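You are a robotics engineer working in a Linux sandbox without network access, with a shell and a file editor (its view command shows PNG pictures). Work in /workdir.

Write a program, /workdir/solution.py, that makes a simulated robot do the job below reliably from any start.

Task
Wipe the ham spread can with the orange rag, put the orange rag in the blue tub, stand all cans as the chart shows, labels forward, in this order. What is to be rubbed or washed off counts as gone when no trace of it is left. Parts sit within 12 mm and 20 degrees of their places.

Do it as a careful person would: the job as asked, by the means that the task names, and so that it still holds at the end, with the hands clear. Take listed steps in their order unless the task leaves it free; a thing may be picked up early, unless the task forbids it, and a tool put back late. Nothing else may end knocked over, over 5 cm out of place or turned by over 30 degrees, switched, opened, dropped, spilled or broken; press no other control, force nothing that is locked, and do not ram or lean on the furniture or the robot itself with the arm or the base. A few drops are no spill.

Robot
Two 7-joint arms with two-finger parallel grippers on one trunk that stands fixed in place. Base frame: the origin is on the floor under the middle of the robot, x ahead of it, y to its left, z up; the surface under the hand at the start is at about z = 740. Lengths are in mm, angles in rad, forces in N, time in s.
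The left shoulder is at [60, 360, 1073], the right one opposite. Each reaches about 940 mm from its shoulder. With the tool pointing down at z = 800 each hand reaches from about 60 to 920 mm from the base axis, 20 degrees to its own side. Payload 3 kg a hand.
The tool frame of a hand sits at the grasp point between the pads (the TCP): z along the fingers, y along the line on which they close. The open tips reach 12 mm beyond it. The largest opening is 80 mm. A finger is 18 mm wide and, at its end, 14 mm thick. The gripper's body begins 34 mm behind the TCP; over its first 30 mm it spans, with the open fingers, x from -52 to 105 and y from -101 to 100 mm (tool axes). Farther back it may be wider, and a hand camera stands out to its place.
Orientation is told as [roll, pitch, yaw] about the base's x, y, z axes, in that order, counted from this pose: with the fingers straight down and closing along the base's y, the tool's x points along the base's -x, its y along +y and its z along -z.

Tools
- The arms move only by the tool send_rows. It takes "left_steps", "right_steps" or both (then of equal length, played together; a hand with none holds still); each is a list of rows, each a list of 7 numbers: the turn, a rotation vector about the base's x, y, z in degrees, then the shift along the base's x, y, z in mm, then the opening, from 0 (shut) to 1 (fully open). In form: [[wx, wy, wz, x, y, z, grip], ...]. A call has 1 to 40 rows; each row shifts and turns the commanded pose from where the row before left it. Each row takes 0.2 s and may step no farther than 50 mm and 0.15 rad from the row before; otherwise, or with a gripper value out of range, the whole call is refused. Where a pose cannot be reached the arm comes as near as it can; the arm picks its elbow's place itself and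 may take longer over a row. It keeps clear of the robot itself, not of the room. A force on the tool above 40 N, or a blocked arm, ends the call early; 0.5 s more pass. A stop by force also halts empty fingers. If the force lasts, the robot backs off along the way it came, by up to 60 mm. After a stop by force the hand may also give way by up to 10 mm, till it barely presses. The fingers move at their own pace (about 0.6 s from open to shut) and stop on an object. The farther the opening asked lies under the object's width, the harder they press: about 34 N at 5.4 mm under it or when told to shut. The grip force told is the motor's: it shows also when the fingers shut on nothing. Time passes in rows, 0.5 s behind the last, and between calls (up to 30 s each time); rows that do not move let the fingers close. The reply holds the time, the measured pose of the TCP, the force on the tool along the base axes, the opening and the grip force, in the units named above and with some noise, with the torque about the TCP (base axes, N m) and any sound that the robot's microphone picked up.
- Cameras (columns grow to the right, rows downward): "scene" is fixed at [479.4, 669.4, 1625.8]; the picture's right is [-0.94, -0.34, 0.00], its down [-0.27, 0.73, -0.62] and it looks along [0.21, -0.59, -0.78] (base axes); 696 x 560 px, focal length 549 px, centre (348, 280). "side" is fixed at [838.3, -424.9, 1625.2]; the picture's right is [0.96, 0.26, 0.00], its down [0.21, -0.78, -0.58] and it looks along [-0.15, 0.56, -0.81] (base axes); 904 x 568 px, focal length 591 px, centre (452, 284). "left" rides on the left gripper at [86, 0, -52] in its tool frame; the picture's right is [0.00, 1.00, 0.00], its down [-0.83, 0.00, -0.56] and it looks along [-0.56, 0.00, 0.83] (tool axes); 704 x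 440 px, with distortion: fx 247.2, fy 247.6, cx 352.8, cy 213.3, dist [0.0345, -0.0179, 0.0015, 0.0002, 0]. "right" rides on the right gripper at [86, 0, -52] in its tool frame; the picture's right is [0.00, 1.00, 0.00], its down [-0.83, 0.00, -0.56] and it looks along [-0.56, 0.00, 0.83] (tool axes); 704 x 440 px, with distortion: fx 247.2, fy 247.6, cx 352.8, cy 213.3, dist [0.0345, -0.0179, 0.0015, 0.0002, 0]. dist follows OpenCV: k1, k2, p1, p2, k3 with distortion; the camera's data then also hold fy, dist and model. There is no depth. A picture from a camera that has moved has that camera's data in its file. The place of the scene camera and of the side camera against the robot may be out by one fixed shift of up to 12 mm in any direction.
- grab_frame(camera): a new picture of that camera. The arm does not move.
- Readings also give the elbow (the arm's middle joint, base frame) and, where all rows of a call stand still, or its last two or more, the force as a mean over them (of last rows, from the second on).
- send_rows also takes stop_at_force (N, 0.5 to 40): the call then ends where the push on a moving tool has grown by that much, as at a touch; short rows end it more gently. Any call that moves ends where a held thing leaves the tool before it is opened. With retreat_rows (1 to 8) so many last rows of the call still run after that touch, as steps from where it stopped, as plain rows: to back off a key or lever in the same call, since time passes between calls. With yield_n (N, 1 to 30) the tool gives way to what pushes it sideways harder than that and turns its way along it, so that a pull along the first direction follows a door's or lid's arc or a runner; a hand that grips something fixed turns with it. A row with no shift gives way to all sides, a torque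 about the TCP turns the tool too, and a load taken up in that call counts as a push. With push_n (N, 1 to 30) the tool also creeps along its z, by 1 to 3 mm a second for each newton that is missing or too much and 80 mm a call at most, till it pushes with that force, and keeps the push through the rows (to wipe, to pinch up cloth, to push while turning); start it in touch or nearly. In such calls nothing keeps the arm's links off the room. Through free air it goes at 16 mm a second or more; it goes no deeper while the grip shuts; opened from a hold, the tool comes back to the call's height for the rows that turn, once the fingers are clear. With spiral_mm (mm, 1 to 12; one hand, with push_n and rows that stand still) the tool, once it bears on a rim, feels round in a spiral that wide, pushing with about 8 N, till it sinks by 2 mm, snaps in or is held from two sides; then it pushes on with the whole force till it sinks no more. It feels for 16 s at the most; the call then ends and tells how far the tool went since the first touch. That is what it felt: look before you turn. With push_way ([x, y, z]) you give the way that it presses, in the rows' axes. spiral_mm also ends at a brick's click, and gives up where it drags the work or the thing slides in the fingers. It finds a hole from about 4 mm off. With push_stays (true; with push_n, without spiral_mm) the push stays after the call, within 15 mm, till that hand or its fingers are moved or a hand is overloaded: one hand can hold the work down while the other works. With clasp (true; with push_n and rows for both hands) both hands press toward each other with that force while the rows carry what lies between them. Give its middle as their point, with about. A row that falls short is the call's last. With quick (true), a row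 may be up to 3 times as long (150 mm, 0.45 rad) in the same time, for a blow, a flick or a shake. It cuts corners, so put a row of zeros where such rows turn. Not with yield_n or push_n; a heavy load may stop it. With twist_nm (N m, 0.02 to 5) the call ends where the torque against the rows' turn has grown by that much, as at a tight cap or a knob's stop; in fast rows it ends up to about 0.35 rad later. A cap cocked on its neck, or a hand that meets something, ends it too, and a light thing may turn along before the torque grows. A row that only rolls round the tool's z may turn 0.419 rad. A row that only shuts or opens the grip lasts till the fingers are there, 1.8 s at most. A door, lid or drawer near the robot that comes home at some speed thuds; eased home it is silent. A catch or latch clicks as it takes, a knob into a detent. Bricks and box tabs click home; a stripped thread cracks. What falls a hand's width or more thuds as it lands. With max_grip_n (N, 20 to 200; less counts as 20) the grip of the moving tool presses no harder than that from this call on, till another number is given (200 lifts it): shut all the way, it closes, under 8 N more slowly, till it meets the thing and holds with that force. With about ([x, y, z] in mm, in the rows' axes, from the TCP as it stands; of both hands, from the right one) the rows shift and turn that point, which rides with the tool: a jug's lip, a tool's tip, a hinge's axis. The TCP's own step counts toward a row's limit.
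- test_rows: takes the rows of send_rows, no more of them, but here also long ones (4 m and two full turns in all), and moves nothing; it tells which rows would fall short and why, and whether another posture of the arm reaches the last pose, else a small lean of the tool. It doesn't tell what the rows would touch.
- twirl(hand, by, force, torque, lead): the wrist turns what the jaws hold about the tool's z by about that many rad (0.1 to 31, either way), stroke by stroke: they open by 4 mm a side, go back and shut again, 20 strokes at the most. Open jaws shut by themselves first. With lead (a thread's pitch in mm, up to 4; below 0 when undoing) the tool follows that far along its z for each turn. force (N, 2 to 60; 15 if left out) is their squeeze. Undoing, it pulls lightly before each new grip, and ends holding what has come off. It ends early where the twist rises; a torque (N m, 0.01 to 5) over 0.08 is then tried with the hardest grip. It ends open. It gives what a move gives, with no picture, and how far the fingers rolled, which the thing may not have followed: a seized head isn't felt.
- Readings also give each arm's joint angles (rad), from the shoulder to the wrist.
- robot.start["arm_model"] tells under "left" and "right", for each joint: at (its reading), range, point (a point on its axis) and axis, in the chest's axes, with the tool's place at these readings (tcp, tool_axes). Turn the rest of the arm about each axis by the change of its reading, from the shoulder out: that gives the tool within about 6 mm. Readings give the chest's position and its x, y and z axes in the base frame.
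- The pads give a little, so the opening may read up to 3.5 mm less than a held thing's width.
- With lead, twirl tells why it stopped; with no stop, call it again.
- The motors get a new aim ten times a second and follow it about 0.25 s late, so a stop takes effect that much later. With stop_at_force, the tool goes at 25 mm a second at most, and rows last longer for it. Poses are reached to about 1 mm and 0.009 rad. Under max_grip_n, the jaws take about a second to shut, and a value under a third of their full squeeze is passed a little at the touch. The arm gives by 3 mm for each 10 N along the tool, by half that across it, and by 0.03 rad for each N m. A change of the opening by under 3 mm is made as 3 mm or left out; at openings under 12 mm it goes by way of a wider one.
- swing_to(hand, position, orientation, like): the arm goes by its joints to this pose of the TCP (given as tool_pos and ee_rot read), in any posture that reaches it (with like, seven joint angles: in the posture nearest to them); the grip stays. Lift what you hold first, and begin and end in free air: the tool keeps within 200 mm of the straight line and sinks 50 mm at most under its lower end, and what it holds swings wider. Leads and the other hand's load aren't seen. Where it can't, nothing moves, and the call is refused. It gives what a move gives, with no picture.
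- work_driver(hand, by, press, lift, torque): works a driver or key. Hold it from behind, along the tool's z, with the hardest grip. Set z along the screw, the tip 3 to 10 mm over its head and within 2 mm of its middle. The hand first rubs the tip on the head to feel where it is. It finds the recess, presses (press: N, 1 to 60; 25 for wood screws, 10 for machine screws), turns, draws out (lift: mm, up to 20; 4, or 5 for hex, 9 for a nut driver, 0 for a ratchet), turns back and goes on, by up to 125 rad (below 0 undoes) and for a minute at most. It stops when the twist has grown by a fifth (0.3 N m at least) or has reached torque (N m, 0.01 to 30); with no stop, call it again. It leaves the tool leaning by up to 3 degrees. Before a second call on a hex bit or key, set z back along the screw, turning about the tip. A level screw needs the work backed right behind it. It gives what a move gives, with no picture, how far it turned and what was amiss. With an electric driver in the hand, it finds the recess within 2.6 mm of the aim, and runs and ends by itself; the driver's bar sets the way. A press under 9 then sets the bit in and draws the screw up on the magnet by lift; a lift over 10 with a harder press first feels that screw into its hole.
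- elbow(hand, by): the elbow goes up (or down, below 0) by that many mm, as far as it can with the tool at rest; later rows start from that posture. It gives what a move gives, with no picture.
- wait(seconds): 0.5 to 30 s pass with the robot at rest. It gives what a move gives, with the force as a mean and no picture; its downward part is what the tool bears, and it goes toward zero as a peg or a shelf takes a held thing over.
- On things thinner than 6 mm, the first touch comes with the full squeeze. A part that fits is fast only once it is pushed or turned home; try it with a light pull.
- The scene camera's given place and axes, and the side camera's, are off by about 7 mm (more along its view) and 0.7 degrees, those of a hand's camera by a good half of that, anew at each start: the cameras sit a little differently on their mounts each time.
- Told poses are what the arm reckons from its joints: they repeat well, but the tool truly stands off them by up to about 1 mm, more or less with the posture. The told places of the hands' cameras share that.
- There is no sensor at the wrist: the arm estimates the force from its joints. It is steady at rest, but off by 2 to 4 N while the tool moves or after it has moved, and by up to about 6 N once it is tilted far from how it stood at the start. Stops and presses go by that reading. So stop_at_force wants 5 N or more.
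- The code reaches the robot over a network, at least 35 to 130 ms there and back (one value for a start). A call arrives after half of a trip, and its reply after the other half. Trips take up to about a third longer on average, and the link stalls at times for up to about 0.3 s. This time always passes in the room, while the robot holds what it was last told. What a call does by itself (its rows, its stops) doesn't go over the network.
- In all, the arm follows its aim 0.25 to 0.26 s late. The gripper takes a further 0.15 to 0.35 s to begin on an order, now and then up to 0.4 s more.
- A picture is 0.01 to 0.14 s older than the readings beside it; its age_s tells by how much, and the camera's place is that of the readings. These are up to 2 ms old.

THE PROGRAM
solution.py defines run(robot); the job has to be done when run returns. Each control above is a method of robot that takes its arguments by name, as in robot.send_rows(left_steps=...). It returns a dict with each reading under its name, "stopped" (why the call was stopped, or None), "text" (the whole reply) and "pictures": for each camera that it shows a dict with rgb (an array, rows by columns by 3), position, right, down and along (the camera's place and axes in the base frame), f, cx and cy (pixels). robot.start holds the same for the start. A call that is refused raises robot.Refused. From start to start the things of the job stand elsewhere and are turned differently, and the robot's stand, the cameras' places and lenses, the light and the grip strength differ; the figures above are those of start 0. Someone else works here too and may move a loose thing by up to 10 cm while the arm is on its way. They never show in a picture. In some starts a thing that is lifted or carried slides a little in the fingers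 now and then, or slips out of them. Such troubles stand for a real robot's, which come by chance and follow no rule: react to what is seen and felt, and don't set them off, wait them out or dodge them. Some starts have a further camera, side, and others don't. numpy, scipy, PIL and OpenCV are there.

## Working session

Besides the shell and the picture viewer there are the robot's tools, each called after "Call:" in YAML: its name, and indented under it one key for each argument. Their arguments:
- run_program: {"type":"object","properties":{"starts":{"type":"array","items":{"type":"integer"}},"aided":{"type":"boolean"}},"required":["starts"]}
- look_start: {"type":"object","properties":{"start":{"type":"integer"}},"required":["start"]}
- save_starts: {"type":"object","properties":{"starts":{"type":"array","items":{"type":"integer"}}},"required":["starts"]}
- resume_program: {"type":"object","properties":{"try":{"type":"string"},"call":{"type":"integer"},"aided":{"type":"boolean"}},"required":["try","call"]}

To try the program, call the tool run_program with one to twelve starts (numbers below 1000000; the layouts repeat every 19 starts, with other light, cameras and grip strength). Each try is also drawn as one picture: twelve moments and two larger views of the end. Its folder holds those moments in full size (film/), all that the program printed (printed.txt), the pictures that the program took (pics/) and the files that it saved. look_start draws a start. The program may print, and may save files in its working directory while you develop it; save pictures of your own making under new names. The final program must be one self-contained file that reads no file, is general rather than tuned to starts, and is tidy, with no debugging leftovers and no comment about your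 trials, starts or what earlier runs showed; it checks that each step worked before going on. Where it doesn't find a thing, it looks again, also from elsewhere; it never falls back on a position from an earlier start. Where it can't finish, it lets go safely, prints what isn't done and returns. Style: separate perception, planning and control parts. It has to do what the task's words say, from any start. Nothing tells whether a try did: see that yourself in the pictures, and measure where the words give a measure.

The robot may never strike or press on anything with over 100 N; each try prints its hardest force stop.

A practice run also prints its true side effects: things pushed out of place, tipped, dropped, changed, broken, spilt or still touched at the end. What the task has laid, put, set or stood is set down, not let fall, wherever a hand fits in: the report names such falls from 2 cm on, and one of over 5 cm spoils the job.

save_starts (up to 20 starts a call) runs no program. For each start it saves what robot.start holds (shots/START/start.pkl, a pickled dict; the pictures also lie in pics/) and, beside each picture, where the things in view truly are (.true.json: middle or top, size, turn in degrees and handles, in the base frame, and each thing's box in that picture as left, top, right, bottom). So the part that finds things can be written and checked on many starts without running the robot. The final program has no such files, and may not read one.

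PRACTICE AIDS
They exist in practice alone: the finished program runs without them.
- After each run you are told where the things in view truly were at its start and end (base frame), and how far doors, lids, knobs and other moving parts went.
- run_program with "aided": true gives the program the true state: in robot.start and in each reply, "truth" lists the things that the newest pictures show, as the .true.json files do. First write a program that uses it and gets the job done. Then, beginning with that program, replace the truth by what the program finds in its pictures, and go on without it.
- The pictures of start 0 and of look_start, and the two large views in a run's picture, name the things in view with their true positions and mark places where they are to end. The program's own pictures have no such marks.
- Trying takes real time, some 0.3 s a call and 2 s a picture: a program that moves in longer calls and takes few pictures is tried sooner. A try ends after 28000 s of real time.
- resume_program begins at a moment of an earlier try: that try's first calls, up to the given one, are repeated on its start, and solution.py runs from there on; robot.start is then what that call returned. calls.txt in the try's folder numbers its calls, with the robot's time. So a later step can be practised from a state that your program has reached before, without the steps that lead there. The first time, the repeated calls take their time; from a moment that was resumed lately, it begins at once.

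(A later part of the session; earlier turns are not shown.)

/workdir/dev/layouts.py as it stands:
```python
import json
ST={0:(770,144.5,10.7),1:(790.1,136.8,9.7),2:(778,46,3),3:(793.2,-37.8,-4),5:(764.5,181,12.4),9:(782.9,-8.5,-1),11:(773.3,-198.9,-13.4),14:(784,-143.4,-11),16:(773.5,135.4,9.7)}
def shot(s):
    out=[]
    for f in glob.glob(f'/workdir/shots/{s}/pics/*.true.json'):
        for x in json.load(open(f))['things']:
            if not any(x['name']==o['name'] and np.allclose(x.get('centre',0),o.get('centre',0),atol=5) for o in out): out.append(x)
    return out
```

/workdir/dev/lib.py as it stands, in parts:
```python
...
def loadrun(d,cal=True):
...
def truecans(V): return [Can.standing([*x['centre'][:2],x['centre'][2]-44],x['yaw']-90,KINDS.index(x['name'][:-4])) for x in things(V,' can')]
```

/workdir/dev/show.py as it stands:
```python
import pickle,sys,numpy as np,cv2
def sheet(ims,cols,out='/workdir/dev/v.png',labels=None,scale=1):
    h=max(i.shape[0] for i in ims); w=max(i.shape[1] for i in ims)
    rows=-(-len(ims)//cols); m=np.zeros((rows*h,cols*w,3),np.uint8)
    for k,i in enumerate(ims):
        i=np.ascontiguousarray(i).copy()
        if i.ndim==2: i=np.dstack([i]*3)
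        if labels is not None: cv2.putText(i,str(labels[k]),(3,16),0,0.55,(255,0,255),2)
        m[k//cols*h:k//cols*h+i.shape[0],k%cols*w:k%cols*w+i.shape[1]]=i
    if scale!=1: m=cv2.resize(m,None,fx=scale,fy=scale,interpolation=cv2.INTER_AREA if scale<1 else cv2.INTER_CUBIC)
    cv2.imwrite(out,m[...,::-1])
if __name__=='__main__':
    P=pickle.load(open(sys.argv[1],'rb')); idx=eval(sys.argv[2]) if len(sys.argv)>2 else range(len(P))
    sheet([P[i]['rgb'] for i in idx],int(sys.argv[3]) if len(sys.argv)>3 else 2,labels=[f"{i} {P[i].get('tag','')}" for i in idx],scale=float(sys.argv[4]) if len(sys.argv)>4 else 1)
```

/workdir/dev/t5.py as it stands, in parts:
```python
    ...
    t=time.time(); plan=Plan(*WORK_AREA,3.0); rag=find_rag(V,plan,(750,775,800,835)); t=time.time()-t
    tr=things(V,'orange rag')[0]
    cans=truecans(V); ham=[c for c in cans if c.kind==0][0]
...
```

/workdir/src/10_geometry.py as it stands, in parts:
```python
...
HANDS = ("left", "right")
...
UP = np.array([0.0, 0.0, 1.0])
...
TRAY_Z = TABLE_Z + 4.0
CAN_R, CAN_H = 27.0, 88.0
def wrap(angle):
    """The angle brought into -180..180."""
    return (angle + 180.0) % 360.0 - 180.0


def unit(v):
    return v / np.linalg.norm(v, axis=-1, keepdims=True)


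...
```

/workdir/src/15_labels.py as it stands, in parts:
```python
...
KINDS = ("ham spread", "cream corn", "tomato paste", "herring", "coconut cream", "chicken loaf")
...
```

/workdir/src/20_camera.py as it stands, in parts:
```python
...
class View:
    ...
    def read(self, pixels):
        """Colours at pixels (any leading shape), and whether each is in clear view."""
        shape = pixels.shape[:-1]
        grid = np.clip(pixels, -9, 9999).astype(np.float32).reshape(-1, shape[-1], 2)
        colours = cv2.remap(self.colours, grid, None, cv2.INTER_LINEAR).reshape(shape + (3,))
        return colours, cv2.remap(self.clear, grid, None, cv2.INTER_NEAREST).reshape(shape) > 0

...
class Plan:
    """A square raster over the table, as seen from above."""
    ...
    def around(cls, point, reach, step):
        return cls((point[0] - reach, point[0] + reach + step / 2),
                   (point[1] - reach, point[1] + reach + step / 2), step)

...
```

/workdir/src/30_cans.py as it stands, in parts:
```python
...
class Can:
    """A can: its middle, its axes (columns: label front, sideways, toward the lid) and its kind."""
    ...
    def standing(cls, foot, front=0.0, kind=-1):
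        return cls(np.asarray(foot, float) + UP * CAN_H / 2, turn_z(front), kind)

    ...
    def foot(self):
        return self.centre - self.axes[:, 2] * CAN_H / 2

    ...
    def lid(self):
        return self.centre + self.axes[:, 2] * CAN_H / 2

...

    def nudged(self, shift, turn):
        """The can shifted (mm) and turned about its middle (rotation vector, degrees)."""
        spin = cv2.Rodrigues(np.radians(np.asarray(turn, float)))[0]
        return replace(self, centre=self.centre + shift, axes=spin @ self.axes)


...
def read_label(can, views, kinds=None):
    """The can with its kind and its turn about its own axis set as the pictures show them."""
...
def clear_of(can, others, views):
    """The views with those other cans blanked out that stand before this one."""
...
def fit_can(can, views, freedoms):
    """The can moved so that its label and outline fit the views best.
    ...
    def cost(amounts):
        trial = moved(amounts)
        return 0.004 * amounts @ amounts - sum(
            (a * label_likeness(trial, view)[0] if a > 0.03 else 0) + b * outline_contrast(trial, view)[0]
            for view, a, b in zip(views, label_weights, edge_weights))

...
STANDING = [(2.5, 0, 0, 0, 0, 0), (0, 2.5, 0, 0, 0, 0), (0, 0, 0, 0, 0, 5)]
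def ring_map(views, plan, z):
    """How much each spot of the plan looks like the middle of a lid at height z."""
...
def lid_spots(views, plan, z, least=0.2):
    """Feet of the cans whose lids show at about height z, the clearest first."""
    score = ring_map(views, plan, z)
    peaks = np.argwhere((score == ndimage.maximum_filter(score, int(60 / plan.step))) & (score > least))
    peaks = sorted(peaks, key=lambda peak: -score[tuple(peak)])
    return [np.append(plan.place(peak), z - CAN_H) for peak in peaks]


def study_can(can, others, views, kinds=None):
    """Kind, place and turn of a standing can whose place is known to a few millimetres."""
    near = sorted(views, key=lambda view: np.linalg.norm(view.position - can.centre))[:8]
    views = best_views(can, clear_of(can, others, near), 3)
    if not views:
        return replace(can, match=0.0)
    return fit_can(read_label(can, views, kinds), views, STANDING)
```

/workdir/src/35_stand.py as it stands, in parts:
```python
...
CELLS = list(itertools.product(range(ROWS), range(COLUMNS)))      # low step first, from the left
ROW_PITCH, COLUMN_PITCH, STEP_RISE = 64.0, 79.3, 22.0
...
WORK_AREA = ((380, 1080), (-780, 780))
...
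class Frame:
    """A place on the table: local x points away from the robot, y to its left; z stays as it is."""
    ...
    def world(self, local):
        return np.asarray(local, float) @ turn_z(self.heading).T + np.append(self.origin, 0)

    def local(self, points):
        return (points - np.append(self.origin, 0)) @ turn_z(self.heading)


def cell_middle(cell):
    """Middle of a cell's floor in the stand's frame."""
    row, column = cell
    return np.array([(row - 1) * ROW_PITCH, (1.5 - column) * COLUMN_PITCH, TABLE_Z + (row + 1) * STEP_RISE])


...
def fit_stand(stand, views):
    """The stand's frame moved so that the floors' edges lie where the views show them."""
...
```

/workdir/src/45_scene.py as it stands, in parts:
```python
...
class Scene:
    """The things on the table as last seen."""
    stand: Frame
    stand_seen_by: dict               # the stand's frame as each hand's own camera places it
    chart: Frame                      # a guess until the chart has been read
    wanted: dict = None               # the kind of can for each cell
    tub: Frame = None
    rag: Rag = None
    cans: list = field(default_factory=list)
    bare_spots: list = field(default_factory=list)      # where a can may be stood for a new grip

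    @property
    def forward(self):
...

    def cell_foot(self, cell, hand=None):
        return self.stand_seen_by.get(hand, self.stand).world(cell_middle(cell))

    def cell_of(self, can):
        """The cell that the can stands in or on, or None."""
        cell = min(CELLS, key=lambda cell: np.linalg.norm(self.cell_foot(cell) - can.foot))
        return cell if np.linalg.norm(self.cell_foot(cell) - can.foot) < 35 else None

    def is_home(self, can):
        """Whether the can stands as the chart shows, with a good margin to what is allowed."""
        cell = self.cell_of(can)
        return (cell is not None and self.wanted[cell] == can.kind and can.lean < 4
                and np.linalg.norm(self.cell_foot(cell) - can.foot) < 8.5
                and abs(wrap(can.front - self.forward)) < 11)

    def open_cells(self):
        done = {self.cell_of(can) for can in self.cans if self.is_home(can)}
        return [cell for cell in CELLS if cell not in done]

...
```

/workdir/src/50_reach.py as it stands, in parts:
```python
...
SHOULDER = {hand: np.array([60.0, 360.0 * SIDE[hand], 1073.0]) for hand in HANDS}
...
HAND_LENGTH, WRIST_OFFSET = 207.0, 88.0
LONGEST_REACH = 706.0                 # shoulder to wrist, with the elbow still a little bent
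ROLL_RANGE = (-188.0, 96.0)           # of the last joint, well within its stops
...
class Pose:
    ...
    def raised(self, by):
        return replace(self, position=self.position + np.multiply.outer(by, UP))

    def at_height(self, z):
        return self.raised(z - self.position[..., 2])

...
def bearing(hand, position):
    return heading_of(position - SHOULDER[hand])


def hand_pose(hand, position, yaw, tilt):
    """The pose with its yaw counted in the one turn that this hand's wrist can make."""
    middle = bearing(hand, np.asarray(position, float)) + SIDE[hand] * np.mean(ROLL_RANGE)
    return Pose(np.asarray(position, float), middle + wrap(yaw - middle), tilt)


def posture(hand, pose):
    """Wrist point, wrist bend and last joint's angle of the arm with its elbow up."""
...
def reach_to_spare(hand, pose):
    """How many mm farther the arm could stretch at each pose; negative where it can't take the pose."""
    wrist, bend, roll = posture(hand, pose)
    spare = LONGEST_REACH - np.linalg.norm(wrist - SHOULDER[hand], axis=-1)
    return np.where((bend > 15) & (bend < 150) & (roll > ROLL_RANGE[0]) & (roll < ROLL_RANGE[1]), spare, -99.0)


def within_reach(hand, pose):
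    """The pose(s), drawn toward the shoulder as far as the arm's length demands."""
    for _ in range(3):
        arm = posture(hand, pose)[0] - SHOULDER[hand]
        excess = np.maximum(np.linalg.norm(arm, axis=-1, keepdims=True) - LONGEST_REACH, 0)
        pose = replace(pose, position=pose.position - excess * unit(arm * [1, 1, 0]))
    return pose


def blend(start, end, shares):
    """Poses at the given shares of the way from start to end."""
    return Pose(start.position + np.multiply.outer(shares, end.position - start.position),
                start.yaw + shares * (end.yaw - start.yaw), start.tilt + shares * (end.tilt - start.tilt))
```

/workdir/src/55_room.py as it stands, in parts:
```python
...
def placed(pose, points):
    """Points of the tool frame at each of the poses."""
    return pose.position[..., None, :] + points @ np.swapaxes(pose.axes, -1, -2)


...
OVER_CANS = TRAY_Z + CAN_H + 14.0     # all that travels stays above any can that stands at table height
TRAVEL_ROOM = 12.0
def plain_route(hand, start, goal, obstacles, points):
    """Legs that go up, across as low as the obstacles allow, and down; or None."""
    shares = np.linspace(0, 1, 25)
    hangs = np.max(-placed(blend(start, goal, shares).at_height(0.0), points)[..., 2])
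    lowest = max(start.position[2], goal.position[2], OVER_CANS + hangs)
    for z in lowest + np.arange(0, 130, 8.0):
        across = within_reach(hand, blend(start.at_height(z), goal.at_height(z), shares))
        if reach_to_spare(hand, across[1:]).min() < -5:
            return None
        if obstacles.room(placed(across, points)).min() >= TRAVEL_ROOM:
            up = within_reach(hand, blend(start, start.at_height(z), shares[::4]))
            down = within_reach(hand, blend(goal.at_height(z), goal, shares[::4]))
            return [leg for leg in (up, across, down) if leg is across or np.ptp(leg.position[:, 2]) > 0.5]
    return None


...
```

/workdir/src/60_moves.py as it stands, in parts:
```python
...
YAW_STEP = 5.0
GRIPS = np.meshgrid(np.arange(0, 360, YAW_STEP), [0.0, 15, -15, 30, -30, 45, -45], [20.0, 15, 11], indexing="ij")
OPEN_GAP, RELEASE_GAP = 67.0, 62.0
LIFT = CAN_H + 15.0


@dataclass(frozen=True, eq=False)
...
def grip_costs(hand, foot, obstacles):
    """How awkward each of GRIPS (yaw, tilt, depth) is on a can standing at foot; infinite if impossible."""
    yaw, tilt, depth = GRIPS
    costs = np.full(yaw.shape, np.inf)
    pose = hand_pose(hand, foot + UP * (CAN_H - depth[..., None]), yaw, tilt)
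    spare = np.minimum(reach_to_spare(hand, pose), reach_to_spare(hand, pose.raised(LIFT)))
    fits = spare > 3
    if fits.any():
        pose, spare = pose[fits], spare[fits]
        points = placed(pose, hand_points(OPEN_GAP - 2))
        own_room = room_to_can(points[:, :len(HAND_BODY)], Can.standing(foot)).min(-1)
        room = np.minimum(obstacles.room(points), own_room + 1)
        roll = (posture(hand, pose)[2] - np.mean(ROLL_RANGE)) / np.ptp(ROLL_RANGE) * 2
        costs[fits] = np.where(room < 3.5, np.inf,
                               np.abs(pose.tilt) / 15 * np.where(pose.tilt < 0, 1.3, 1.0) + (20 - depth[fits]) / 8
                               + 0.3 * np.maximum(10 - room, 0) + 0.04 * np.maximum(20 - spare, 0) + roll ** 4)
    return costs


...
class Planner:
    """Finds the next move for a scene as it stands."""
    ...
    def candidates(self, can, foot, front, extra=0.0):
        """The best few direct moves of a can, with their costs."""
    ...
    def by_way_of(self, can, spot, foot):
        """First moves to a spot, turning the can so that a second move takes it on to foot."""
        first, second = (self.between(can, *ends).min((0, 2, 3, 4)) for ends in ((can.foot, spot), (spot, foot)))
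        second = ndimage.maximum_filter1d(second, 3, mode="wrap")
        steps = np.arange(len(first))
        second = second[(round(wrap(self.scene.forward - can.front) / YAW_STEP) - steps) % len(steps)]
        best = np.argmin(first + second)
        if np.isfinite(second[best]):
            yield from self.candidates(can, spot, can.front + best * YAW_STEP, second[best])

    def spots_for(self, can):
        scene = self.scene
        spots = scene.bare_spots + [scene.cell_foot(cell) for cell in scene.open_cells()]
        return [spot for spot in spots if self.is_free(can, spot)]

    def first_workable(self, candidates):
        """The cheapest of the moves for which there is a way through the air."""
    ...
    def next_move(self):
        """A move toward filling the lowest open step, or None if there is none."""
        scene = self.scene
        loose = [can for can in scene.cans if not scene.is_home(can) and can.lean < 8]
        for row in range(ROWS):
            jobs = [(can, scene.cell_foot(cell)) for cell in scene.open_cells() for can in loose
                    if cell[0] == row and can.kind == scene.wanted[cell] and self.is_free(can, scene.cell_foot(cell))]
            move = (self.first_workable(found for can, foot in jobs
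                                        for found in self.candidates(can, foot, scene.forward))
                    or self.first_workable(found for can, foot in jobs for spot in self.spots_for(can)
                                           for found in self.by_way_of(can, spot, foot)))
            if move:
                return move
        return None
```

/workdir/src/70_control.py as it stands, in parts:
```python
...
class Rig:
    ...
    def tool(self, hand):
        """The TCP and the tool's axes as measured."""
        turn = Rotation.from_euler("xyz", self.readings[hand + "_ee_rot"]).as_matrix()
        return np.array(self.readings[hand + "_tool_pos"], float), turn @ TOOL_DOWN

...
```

```bash
cd /workdir && python3 - <<'E'
exec(open('/workdir/dev/lib.py').read()); exec(open('/workdir/dev/layouts.py').read())
for s in range(19):
    T=shot(s); tub=[x for x in T if x['name']=='rag tub'][0]; tub['centre']=tub['top']
    cans=[x for x in T if ' can' in x['name']]
    far=sorted([min(np.linalg.norm((np.array(c['centre'])-SHOULDER[h])[:2]) for h in HANDS) for c in cans])[-3:]
    F=Frame(np.array(tub['centre'][:2]),tub['yaw']+90)
    print(s,len(cans),tub['centre'][:2],tub['yaw']+90,np.round(far),(F.local(np.array([*ST[s][:2],0]))[:2],round(ST[s][2]-F.heading,1)) if s in ST else '')
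for c in shot(14):
    if ' can' in c['name'] and c['centre'][1]>0: print(c['name'],c['centre'])
for t in (0,15,30,45,60):
    print(t,[ (max([r for r in range(600,1100,2) if reach_to_spare('left',hand_pose('left',(60+r,360,z),0,t))>3] or [0]),) for z in (812,915)], posture('left',hand_pose('left',(60+850,360,812),0,t))[1], posture('left',hand_pose('left',(60+900,360,915),0,t))[1])
E
```

```text
0 12 [614.0, 9.0] 15.0 [774. 802. 812.] (array([185.75,  90.51]), -4.3)
1 12 [627.0, 23.0] 10.0 [785. 807. 852.] (array([180.38,  83.75]), -0.3)
2 12 [596.0, -52.0] 2.0 [763. 765. 770.] (array([185.31,  91.59]), 1.0)
3 12 [603.0, -128.0] 0.0 [798. 801. 824.] (array([190.2,  90.2]), -4.0)
4 12 [630.0, -64.0] 4.0 [797. 804. 811.] 
5 12 [609.0, 60.0] 12.0 [732. 794. 811.] (array([177.26,  86.03]), 0.4)
6 12 [609.0, -77.0] -5.0 [759. 773. 795.] 
7 12 [624.0, -109.0] -5.0 [742. 748. 771.] 
8 12 [604.0, -56.0] 6.0 [781. 799. 804.] 
9 12 [603.0, -91.0] -1.0 [738. 802. 817.] (array([178.43,  85.63]), 0.0)
10 12 [603.0, -66.0] 1.0 [774. 776. 801.] 
11 12 [585.0, -253.0] -10.0 [761. 839. 843.] (array([176.04,  85.98]), -3.4)
12 12 [611.0, -54.0] 3.0 [754. 799. 830.] 
13 12 [609.0, -40.0] 5.0 [753. 784. 804.] 
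14 12 [593.0, -215.0] -10.0 [806. 879. 888.] (array([175.67, 103.68]), -1.0)
15 12 [609.0, -74.0] 3.0 [755. 765. 773.] 
16 12 [623.0, 13.0] 12.0 [768. 809. 829.] (array([172.66,  88.43]), -2.3)
17 12 [615.0, -27.0] 5.0 [776. 797. 813.] 
18 12 [613.0, -97.0] 0.0 [718. 720. 726.] 
cream corn can [927.0, 214.0, 788.0]
tomato paste can [844.0, 223.0, 788.0]
herring can [762.0, 231.0, 788.0]
herring can [918.0, 130.0, 788.0]
coconut cream can [835.0, 139.0, 788.0]
chicken loaf can [753.0, 148.0, 788.0]
0 [(788,), (788,)] 73.84644576131421 81.3533162442731
15 [(836,), (840,)] 51.36436237534437 64.34224796618832
30 [(870,), (882,)] 20.411059039781552 46.092313693439785
45 [(784,), (906,)] 28.985643658493576 13.28227877846991
60 [(762,), (690,)] 10.74006820440436 19.52615093216823
```

```bash
cd /workdir && python3 - <<'E'
import re
s=open('src/50_reach.py').read()
s=s.replace("LONGEST_REACH = 706.0 ","LONGEST_REACH = 715.0 ")
s=s.replace("(bend > 15)","(bend > 12)")
s=s.replace('''def within_reach(hand, pose):
    """The pose(s), drawn toward the shoulder as far as the arm's length demands."""
    for _ in range(3):
        arm = posture(hand, pose)[0] - SHOULDER[hand]
        excess = np.maximum(np.linalg.norm(arm, axis=-1, keepdims=True) - LONGEST_REACH, 0)
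        pose = replace(pose, position=pose.position - excess * unit(arm * [1, 1, 0]))''','''def within_reach(hand, pose, spare=0.0):
    """The pose(s), drawn toward the shoulder until the arm has that much length to spare."""
    for _ in range(3):
        arm = posture(hand, pose)[0] - SHOULDER[hand]
        excess = np.maximum(np.linalg.norm(arm, axis=-1) + spare - LONGEST_REACH, 0)
        pose = replace(pose, position=pose.position - excess[..., None] * unit(arm * [1, 1, 0]))''')
open('src/50_reach.py','w').write(s)
s=open('src/55_room.py').read()
s=s.replace("goal.at_height(z), shares))\n","goal.at_height(z), shares),\n                              spare=24 * np.sqrt(np.sin(np.pi * shares)))\n")
open('src/55_room.py','w').write(s)
s=open('src/60_moves.py').read()
s=s.replace('''GRIPS = np.meshgrid(np.arange(0, 360, YAW_STEP), [0.0, 15, -15, 30, -30, 45, -45], [20.0, 15, 11], indexing="ij")''',
'''TILTS, DEPTHS = (0.0, 12, -12, 22, -22, 30, -30, 37, -37, 45, -45), (20.0, 15, 11)
GRIPS = np.meshgrid(np.arange(0, 360, YAW_STEP), TILTS, DEPTHS, indexing="ij")''')
s=s.replace("fits = spare > 3","fits = spare > 1.5")
s=s.replace("+ 0.04 * np.maximum(20 - spare, 0) + roll ** 4)","+ np.maximum(1.3 - spare / 20, 0) ** 2 + roll ** 4)")
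a=s.index("            move = (self.first_workable(found"); b=s.index("            if move:")
s=s[:a]+'''            moves = [found for can, foot in jobs for found in self.candidates(can, foot, scene.forward)]
            move = self.first_workable(found for found in moves if found[0] < 2 * REGRIP_COST)
            if move is None:
                move = self.first_workable(moves + [found for can, foot in jobs for spot in self.spots_for(can)
                                                    for found in self.by_way_of(can, spot, foot)])
'''+s[b:]
s=s.replace("can.front + best * YAW_STEP, second[best])","can.front + best * YAW_STEP, second[best] + REGRIP_COST)")
s=s.replace("LIFT = CAN_H + 15.0\n","LIFT = CAN_H + 15.0\nREGRIP_COST = 2.5\n")
open('src/60_moves.py','w').write(s)
E
cat > dev/t_plan.py <<'E'
exec(open('/workdir/dev/lib.py').read()); exec(open('/workdir/dev/layouts.py').read())
for s in map(int,sys.argv[1:]):
    rng=np.random.default_rng(s); T=shot(s%19); tub=[x for x in T if x['name']=='rag tub'][0]; tub=Frame(np.array(tub['top'][:2]),tub['yaw']+90)
    st=Frame(np.array(ST[s%19][:2]),ST[s%19][2]) if s%19 in ST else Frame(tub.world([182,90,0])[:2],tub.heading-1)
    ch=Frame(st.world([rng.uniform(223,278),rng.uniform(-100,100),0])[:2],st.heading+rng.uniform(-12,12))
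    cans=[Can.standing([*x['centre'][:2],744],x['yaw']-90+(rng.uniform(0,360) if s>18 else 0),KINDS.index(x['name'][:-4])) for x in T if ' can' in x['name']]
    if s>18:
        for side in (1,-1):
            d=np.r_[rng.uniform(-15,20),0,0]
            for c in cans:
                if side*st.local(c.centre)[1]>0: c.centre=c.centre+d
    sc=Scene(st,{},ch,dict(zip(CELLS,[2,2,2,0,5,3,3,3,1,1,4,4])),tub,cans=cans)
    sc.bare_spots=[np.r_[[x for x in T if x['name']=='orange rag'][0]['centre'][:2],740.]]
    out=[]; t=time.time()
    while sc.open_cells() and len(out)<25:
        mv=Planner(sc).next_move()
        if mv is None: print('STUCK',sc.open_cells(),[(c.kind,c.centre[:2].round()) for c in sc.cans if not sc.is_home(c)]); break
        new=Can.standing(mv.foot,mv.front,mv.can.kind)
        if sc.cell_of(mv.can) is None and mv.can.foot[2]>742: sc.bare_spots.append(mv.can.foot)
        sc.cans[sc.cans.index(mv.can)]=new; c=sc.cell_of(new)
        out.append(f"{mv.hand[0]}{mv.can.kind}>{'%d%d'%c if c else ''}{'' if sc.is_home(new) else '*'}"+(f" t{mv.tilt:.0f}" if mv.tilt else '')+(f" d{mv.depth:.0f}" if mv.depth<20 else ''))
    print(s,f'{time.time()-t:.0f}s',len(out),'|'.join(out),flush=True)
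E
export OMP_NUM_THREADS=1 OPENBLAS_NUM_THREADS=1; (python3 dev/t_plan.py 14 1 3 5 7 9 11 > /tmp/a.txt 2>&1 &  python3 dev/t_plan.py 0 2 4 12 16 33 52 > /tmp/b.txt 2>&1; wait); cat /tmp/a.txt /tmp/b.txt
```

```text
14 63s 16 r2>01|r0>03|l2>00|r2>02 d15|r3>13|l5>10 t22 d15|l3>*|r3>12|r4>23|r1>21 t12|l4>* t12|l3>* t37|l3>11 t22 d11|r4>22 t12|l1>* t30|r1>20 t30
1 29s 13 l2>00|r0>03|r2>02 t12|r2>* t12|l2>01|l3>11|l5>10|l3>12|r3>13 t22 d15|l1>20|l1>21 t12|l4>22 t22 d15|r4>23 t45 d15
3 51s 15 r2>02|r0>03|l2>00|r2>* t12|l2>01|r3>13|l5>10|l3>11 t12|l3>* t12|r3>12|r4>23 t12|r1>21 t-30|l1>20 t22|l4>*|r4>22 t22 d15
5 36s 13 l2>00|r0>03|l2>02|r2>*|l2>01|l3>11|l5>10|l3>12|r3>13 t22 d15|l1>20|l1>21|l4>22 t-12|l4>23 t22 d15
7 46s 15 r2>02|l2>00|r0>03|r2>01 d15|r3>13|l5>10 t12|l3>11 t12|l3>*|r3>12 t12|r4>23 t12|l1>20 t30|l4>*|r4>22 t22 d15|l1>*|l1>21 t-45 d11
9 42s 13 r2>01|r0>03|l2>00|r2>02 d15|r3>13|l5>10|l3>11|l3>12 t12 d15|r4>23 t12|l1>20 t12|l4>*|r4>22 t22 d15|l1>21 t22 d15
11 32s 14 r2>00|r0>03|r2>02 d15|l2>01 t12|r3>13|r5>10|r3>11 t12|l3>* t22 d15|r3>12|r4>23|r1>21 t12|r4>22 t12|l1>* t30|r1>20 t22 d15
0 35s 13 r0>03|l2>00|r2>02|r2>* t12|l2>01|l3>11|l5>10|l3>12|r3>13 t12|l1>20|l1>21|l4>22 t12|r4>23 t37
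2 31s 12 r2>02|r0>03|l2>00|r2>01 d15|l3>11|r3>13|l5>10|l3>12 t12|l1>20 t12|l1>21 t12|r4>23 t30|l4>22 t22 d15
4 42s 13 r2>02|r0>03|l2>00|r2>01 t12|l5>10|r3>13 t12|l3>11|l3>12 t12 d15|r4>23 t30|l1>20 t12|l1>21 t30|l4>*|l4>22 t30 d11
12 35s 13 r2>02|r0>03|l2>00|r2>01 d15|l3>11|l5>10|r3>13|l3>12 t12|l1>20 t-12|r4>23 t30|l4>22 t-30|r1>*|l1>21 t22 d15
16 29s 13 r0>03|l2>00|r2>02|r2>* t12|l2>01|l3>11|l5>10|l3>12|r3>13 t12|l1>20|l4>22 t12|l1>21 t22 d15|r4>23 t37
33 61s 18 r2>02|r2>00|r0>03|l2>01 t12|r3>11|l3>*|r3>13|l5>*|r5>10 t12|r4>23|r1>21 t12|l4>* t12|l3>* t45 d15|r3>* t30|r3>12|r4>22 t12|l1>* t37|l1>20 t45 d15
52 49s 17 r2>00|r0>03|r2>01|l2>*|r2>02|r3>13|l5>10 t22|l3>*|r3>12|l3>* t30 d11|r3>11|r4>23|r1>21 t12|l4>*|r4>22 t12|l1>* t-30|r1>20 t30
```

```bash
cd /workdir && python3 - <<'E'
s=open('src/30_cans.py').read()
s=s.replace('''    def nudged(self''','''    def held_in(self, tool):
        """The can in the frame of a tool (TCP and axes)."""
        return replace(self, centre=(self.centre - tool[0]) @ tool[1], axes=tool[1].T @ self.axes)

    def carried_by(self, tool):
        """A can given in a tool's frame, back in the base frame."""
        return replace(self, centre=tool[0] + tool[1] @ self.centre, axes=tool[1] @ self.axes)

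    def nudged(self''')
s+='''

SURE_MATCH = 0.4


def find_again(can, others, view):
    """The standing can as one close picture shows it, or None if no lid is where it should be."""
    view = clear_of(can, others, [view])[0]
    feet = lid_spots([view], Plan.around(can.lid, 48, 1.5), can.lid[2], 0.25)
    feet = [foot for foot in feet if np.linalg.norm(foot - can.lid + UP * CAN_H) < 14]
    if not feet:
        return None
    return fit_can(replace(can, centre=can.centre + feet[0] + UP * CAN_H - can.lid), [view], STANDING)


def fit_held(can, view, doubt):
    """A can between the fingers, which lets it slide, pivot about the pads and spin."""
    tcp, axes = view.tool
    along, closing = can.axes[:, 2], axes[:, 1]
    swing = np.cross(closing, can.centre - tcp) * np.radians(1.0)
    freedoms = [(*1.5 * np.cross(closing, along), 0, 0, 0), (*0.6 * closing, 0, 0, 0), (0, 0, 0, *3 * along)]
    if doubt:
        freedoms += [(*doubt * along, 0, 0, 0), (*doubt * swing, *doubt * closing)]
    return fit_can(can, [view], freedoms)
'''
s=s.replace('''    score = ring_map(views, plan, z)
''','''    score = ring_map(views, plan, z - 1)
''')
open('src/30_cans.py','w').write(s)

s=open('src/45_scene.py').read()
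s+='''

def find_cans(views, scene):
    """All cans that stand on the table, in the trays or in the stand, as far as their labels can be read."""
    def on_stand(foot):
        return np.all(np.abs(scene.stand.local(foot)[:2]) < [1.5 * ROW_PITCH + 15, 2 * COLUMN_PITCH + 15])

    feet = [foot for foot in lid_spots(views, Plan(*WORK_AREA, 2.0), TRAY_Z + CAN_H, 0.27) if not on_stand(foot)]
    for cell in CELLS:
        middle = scene.cell_foot(cell)
        feet += [foot for foot in lid_spots(views, Plan.around(middle, 60, 2.0), middle[2] + CAN_H, 0.27)
                 if np.linalg.norm(foot - middle) < 28][:1]
    guesses = [Can.standing(foot) for foot in feet]
    cans = [study_can(can, guesses, views) for can in guesses]
    return [can for can in cans if can.match > SURE_MATCH]
'''
open('src/45_scene.py','w').write(s)

s=open('src/55_room.py').read()
s=s.replace('''    """Legs that go up, across as low as the obstacles allow, and down; or None."""
    shares = np.linspace(0, 1, 25)
''','''    """Legs that go straight through free air, or else up, across as low as may be, and down; or None."""
    shares = np.linspace(0, 1, 25)
    spare = 24 * np.sqrt(np.sin(np.pi * shares))
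    straight = within_reach(hand, blend(start, goal, shares), spare)
    swept = placed(straight, points)
    if (swept[..., 2].min() > OVER_CANS and obstacles.room(swept).min() > 2 * TRAVEL_ROOM
            and reach_to_spare(hand, straight[1:]).min() > -5):
        return [straight]
''')
s=s.replace("goal.at_height(z), shares),\n                              spare=24 * np.sqrt(np.sin(np.pi * shares)))\n","goal.at_height(z), shares), spare)\n")
s+='''

def easiest_pose(hand, position, obstacles, points, lift, along=None):
    """The least awkward pose at a position from which the hand can also rise by `lift`, and its cost.

    With `along`, the fingers are to close along that heading if they can.
    """
    yaw, tilt = (grid.ravel() for grid in np.meshgrid(np.arange(0.0, 360.0, 10.0), (0.0, 10, -10, 20, -20, 30, -30)))
    poses = hand_pose(hand, np.tile(position, (len(yaw), 1)), yaw, tilt)
    spare = np.minimum(reach_to_spare(hand, poses), reach_to_spare(hand, poses.raised(lift)))
    room = obstacles.room(placed(poses, points))
    costs = np.abs(tilt) / 8 + 0.2 * np.maximum(15 - room, 0) + np.maximum(1.3 - spare / 20, 0) ** 2
    costs += np.abs(poses.yaw - bearing(hand, position)) / 120
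    if along is not None:
        costs += 4 * np.cos(np.radians(yaw - along)) ** 2
    costs[(spare < 6) | (room < 4)] = np.inf
    return poses[costs.argmin()], costs.min()
'''
open('src/55_room.py','w').write(s)
E
cat > dev/t6.py <<'E'
exec(open('/workdir/dev/lib.py').read()); exec(open('/workdir/dev/layouts.py').read())
for s in map(int,sys.argv[1:]):
    V,m=loadrun(f'runs/006_start{s}'); V=V[:14]; st=Frame(np.array(ST[s][:2]),ST[s][2]); t=time.time()
    cans=find_cans(V,Scene(st,{},None)); t=time.time()-t; T=truecans(V); o=[]
    for c in cans:
        u=min(T,key=lambda u:np.linalg.norm(u.centre-c.centre)); o.append((np.linalg.norm(u.centre-c.centre),abs(wrap(u.front-c.front)),u.kind!=c.kind,-c.match))
    print(s,round(t),len(cans),len(T),np.max(o,0),[ (fit_stand(st,[v for v in V if v.hand==h]).origin-st.origin).round(1) for h in HANDS],flush=True)
E
export OMP_NUM_THREADS=1 OPENBLAS_NUM_THREADS=1; (python3 dev/t6.py 1 2 3 5 > /tmp/a.txt 2>&1 &  python3 dev/t6.py 9 11 14 16 > /tmp/b.txt 2>&1; wait); cat /tmp/a.txt /tmp/b.txt
```

```text
1 8 12 12 [ 2.84  1.28  0.   -0.62] [array([ 0.2, -0.2]), array([-1. ,  2.6])]
2 9 12 12 [ 1.35  2.21  0.   -0.68] [array([ 0.2, -0.7]), array([-0.2,  0.9])]
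3 9 12 12 [ 1.2   1.6   0.   -0.71] [array([-0.2, -2.4]), array([-0.1,  0.6])]
5 8 12 12 [ 1.93  1.59  0.   -0.71] [array([ 0.1, -0.5]), array([-0.1,  1.4])]
9 8 12 12 [ 1.39  1.3   0.   -0.72] [array([ 0.2, -1.2]), array([-0.1,  0.8])]
11 9 11 12 [ 1.24  1.41  0.   -0.68] [array([-0.3, -1.7]), array([0.1, 0.5])]
14 8 12 12 [ 2.35  1.6   0.   -0.68] [array([-0. , -2.8]), array([-0.2,  0.5])]
16 8 12 12 [ 1.41  1.44  0.   -0.66] [array([-0.1, -0.6]), array([-0.2,  2.1])]
```

```bash
cd /workdir && python3 - <<'E'
exec(open('/workdir/dev/lib.py').read()); exec(open('/workdir/dev/layouts.py').read())
s=11
V,m=loadrun(f'runs/006_start{s}'); V=V[:14]; T=truecans(V); plan=Plan(*WORK_AREA,2.0)
sc=ring_map(V,plan,831)
for c in T:
    i,j=((c.lid[:2]-plan.origin)/2).round().astype(int)
    print(c.kind,c.centre[:2],sc[i-3:i+4,j-3:j+4].max().round(2),round(study_can(Can.standing(c.foot),T,V).match,2))
sheet([v.rgb for v in V[:4]],2,labels=range(4),scale=0.8)
E
```

```text
0 [ 702. -466.] 0.59 0.81
1 [862. 113.] 0.62 0.74
2 [783. 137.] 0.61 0.87
3 [704. 162.] 0.67 0.87
3 [837.  32.] 0.67 0.78
4 [758.  57.] 0.66 0.84
5 [679.  82.] 0.69 0.87
4 [ 781. -492.] 0.62 0.87
1 [ 623. -439.] 0.56 0.68
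2 [ 754. -572.] 0.37 0.86
3 [ 675. -545.] 0.46 0.85
2 [ 597. -519.] 0.56 0.87
```

View /workdir/dev/v.png

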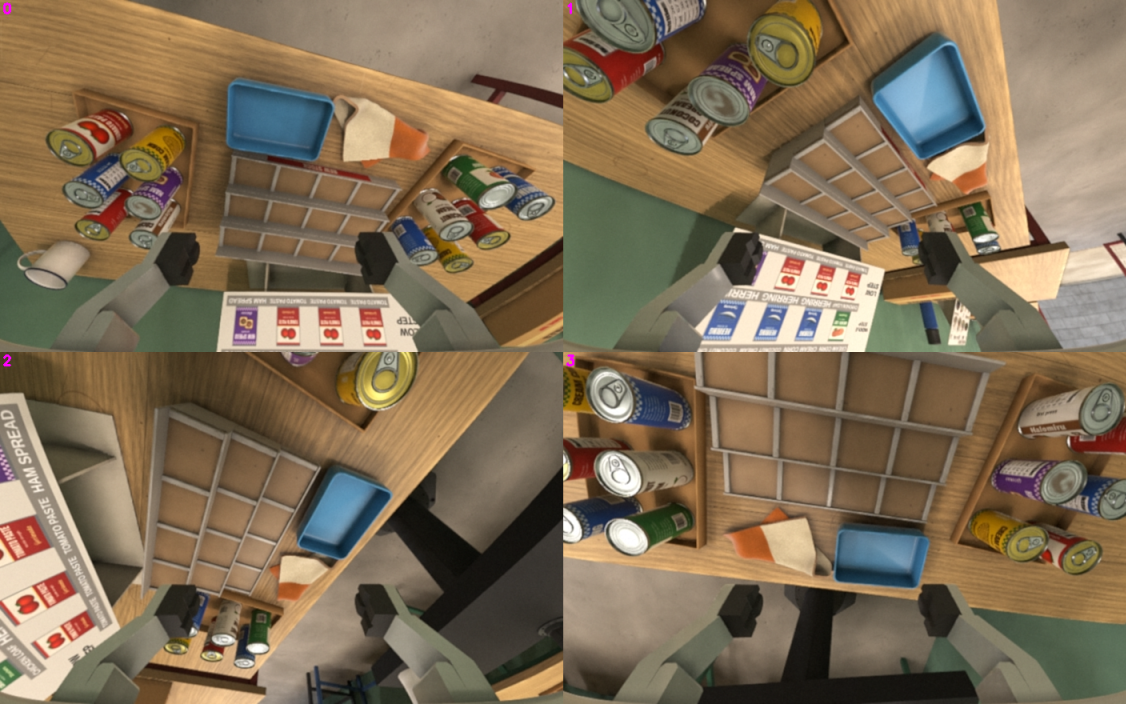

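```bash
cd /workdir && python3 - <<'E'
exec(open('/workdir/dev/lib.py').read()); exec(open('/workdir/dev/layouts.py').read())
s=11
V,m=loadrun(f'runs/006_start{s}'); V=V[:14]; T=truecans(V); plan=Plan(*WORK_AREA,2.0)
sc=ring_map(V,plan,831)
G=[Can.standing(f) for f in lid_spots(V,plan,832,0.2)]
for c in G:
    i,j=((c.lid[:2]-plan.origin)/2).round().astype(int); u=min(T,key=lambda u:np.linalg.norm(u.centre-c.centre))
    print(c.centre[:2],(c.centre-u.centre)[:2],sc[i,j].round(2),round(study_can(c,G[:12],V).match,2))
E
```

```text
[678.  82.] [-1.  0.] 0.69 0.87
[838.  32.] [1. 0.] 0.67 0.78
[704. 162.] [0. 0.] 0.67 0.87
[758.  56.] [ 0. -1.] 0.66 0.87
[864. 114.] [2. 1.] 0.62 0.73
[ 782. -492.] [1. 0.] 0.62 0.87
[784. 138.] [1. 1.] 0.61 0.87
[ 702. -466.] [0. 0.] 0.59 0.81
[ 596. -520.] [-1. -1.] 0.56 0.87
[ 622. -438.] [-1.  1.] 0.56 0.68
[ 674. -542.] [-1.  3.] 0.46 0.28
[ 752. -568.] [-2.  4.] 0.37 0.85
[ 896. -340.] [115. 152.] 0.23 0.08
[698. 536.] [ -6. 374.] 0.22 0.12
[846. -92.] [   9. -124.] 0.21 0.11
[ 572. -454.] [-51. -15.] 0.2 0.08
```

```bash
cd /workdir && python3 - <<'E'
s=open('src/30_cans.py').read()
s=s.replace('''    return fit_can(read_label(can, views, kinds), views, STANDING)
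''','''    readings = [read_label(can.nudged((*shift, 0), (0, 0, 0)), views, kinds)
                for shift in itertools.product((-3, 0, 3), repeat=2)]
    return fit_can(max(readings, key=lambda reading: reading.match), views, STANDING)
''')
open('src/30_cans.py','w').write(s)
s=open('src/45_scene.py').read()
s=s.replace("    stand_seen_by: dict               # the stand's frame as each hand's own camera places it\n","")
s=s.replace('''    def cell_foot(self, cell, hand=None):
        return self.stand_seen_by.get(hand, self.stand).world(cell_middle(cell))''','''    def cell_foot(self, cell):
        return self.stand.world(cell_middle(cell))''')
open('src/45_scene.py','w').write(s)
E
sed -i 's/Scene(st,{},/Scene(st,/' dev/t6.py dev/t_plan.py
export OMP_NUM_THREADS=1 OPENBLAS_NUM_THREADS=1; (python3 dev/t6.py 1 5 > /tmp/a.txt 2>&1 &  python3 dev/t6.py 11 14 > /tmp/b.txt 2>&1; wait); cat /tmp/a.txt /tmp/b.txt; cat dev/x2.py | head -50
```

```text
1 10 12 12 [ 2.84  1.3   0.   -0.62] [array([ 0.2, -0.2]), array([-1. ,  2.6])]
5 12 12 12 [ 1.93  1.59  0.   -0.71] [array([ 0.1, -0.5]), array([-0.1,  1.4])]
11 11 12 12 [ 1.22  1.83  0.   -0.68] [array([-0.3, -1.7]), array([0.1, 0.5])]
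14 12 12 12 [ 2.42  1.63  0.   -0.68] [array([-0. , -2.8]), array([-0.2,  0.5])]
def tr(r,name): 
    return [{k:v for k,v in t.items() if k in('centre','yaw','tilt','top_z','own_corners','lies_open')} for t in r['truth'] if t['name']==name]
def st(b,h,tag=''):
    r=b.last; print(tag,r['time_s'],r[h+'_tool_pos'],'F',r[h+'_ft_force'],'gap',r[h+'_finger_gap'],r[h+'_grasp_force'],r['stopped'],[l for l in r['text'].split('\n') if not l.startswith(('left','right','chest','time'))])
def run(robot):
    b=Bot(robot)
    T=robot.start['truth']
    c=np.array([t for t in T if t['name']=='ham spread can'][0]['centre'])
    g=np.array([t for t in T if t['name']=='orange rag'][0]['centre'])
    b.move('left',[500,420,1000],rot(-60,20))
    h='right'
    b.move(h,[g[0]+8,g[1]-10,950],rot(15)); b.jaw(h,60)
    b.move(h,[g[0]+8,g[1]-10,785],rot(15)); st(b,h)
    b.move(h,[g[0]+8,g[1]-10,745],None,step=5,stop_at_force=6); st(b,h,'touch'); b.snap(h,'touch')
    b.grip[h]=0; b.send(h,[[0,0,0,0,0,0,0]]*5,push_n=4); st(b,h,'pinch'); b.snap(h,'pinch')
    b.move(h,[g[0]+8,g[1]-10,960],None,step=25); st(b,h,'lift'); b.snap(h,'lift'); b.snap('left','lift'); print(tr(b.snap('side'),'orange rag'))
    b.move(h,[c[0],c[1],980],rot(0),step=25); b.snap('side')
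    b.move(h,[c[0],c[1],875],rot(0),step=15); st(b,h); b.snap('side'); b.snap(h)
    b.move(h,[c[0],c[1],840],None,step=4,stop_at_force=5); st(b,h,'touch'); p=b.snap('side'); b.snap(h); print(tr(p,'ham spread can'),tr(p,'orange rag'))
    for k in range(2):
        a=np.linspace(0,4*np.pi,33); r=12*np.minimum(1,np.minimum(a,4*np.pi-a)/1.5); P=np.c_[r*np.cos(a),r*np.sin(a)]
        b.send(h,[[0,0,0,*d,0,0] for d in np.diff(P,axis=0)],push_n=4); st(b,h,'rub'); p=b.snap('side'); print(tr(p,'ham spread can'))
    b.move(h,[c[0],c[1],1000],None,step=25); b.snap('side'); 
    b.move(h,[c[0]-150,c[1]-200,1000],None,step=25); b.snap('side')
    b.move('left',[680,20,950],rot(-45,15)); b.snap('left')
    b.save()
```

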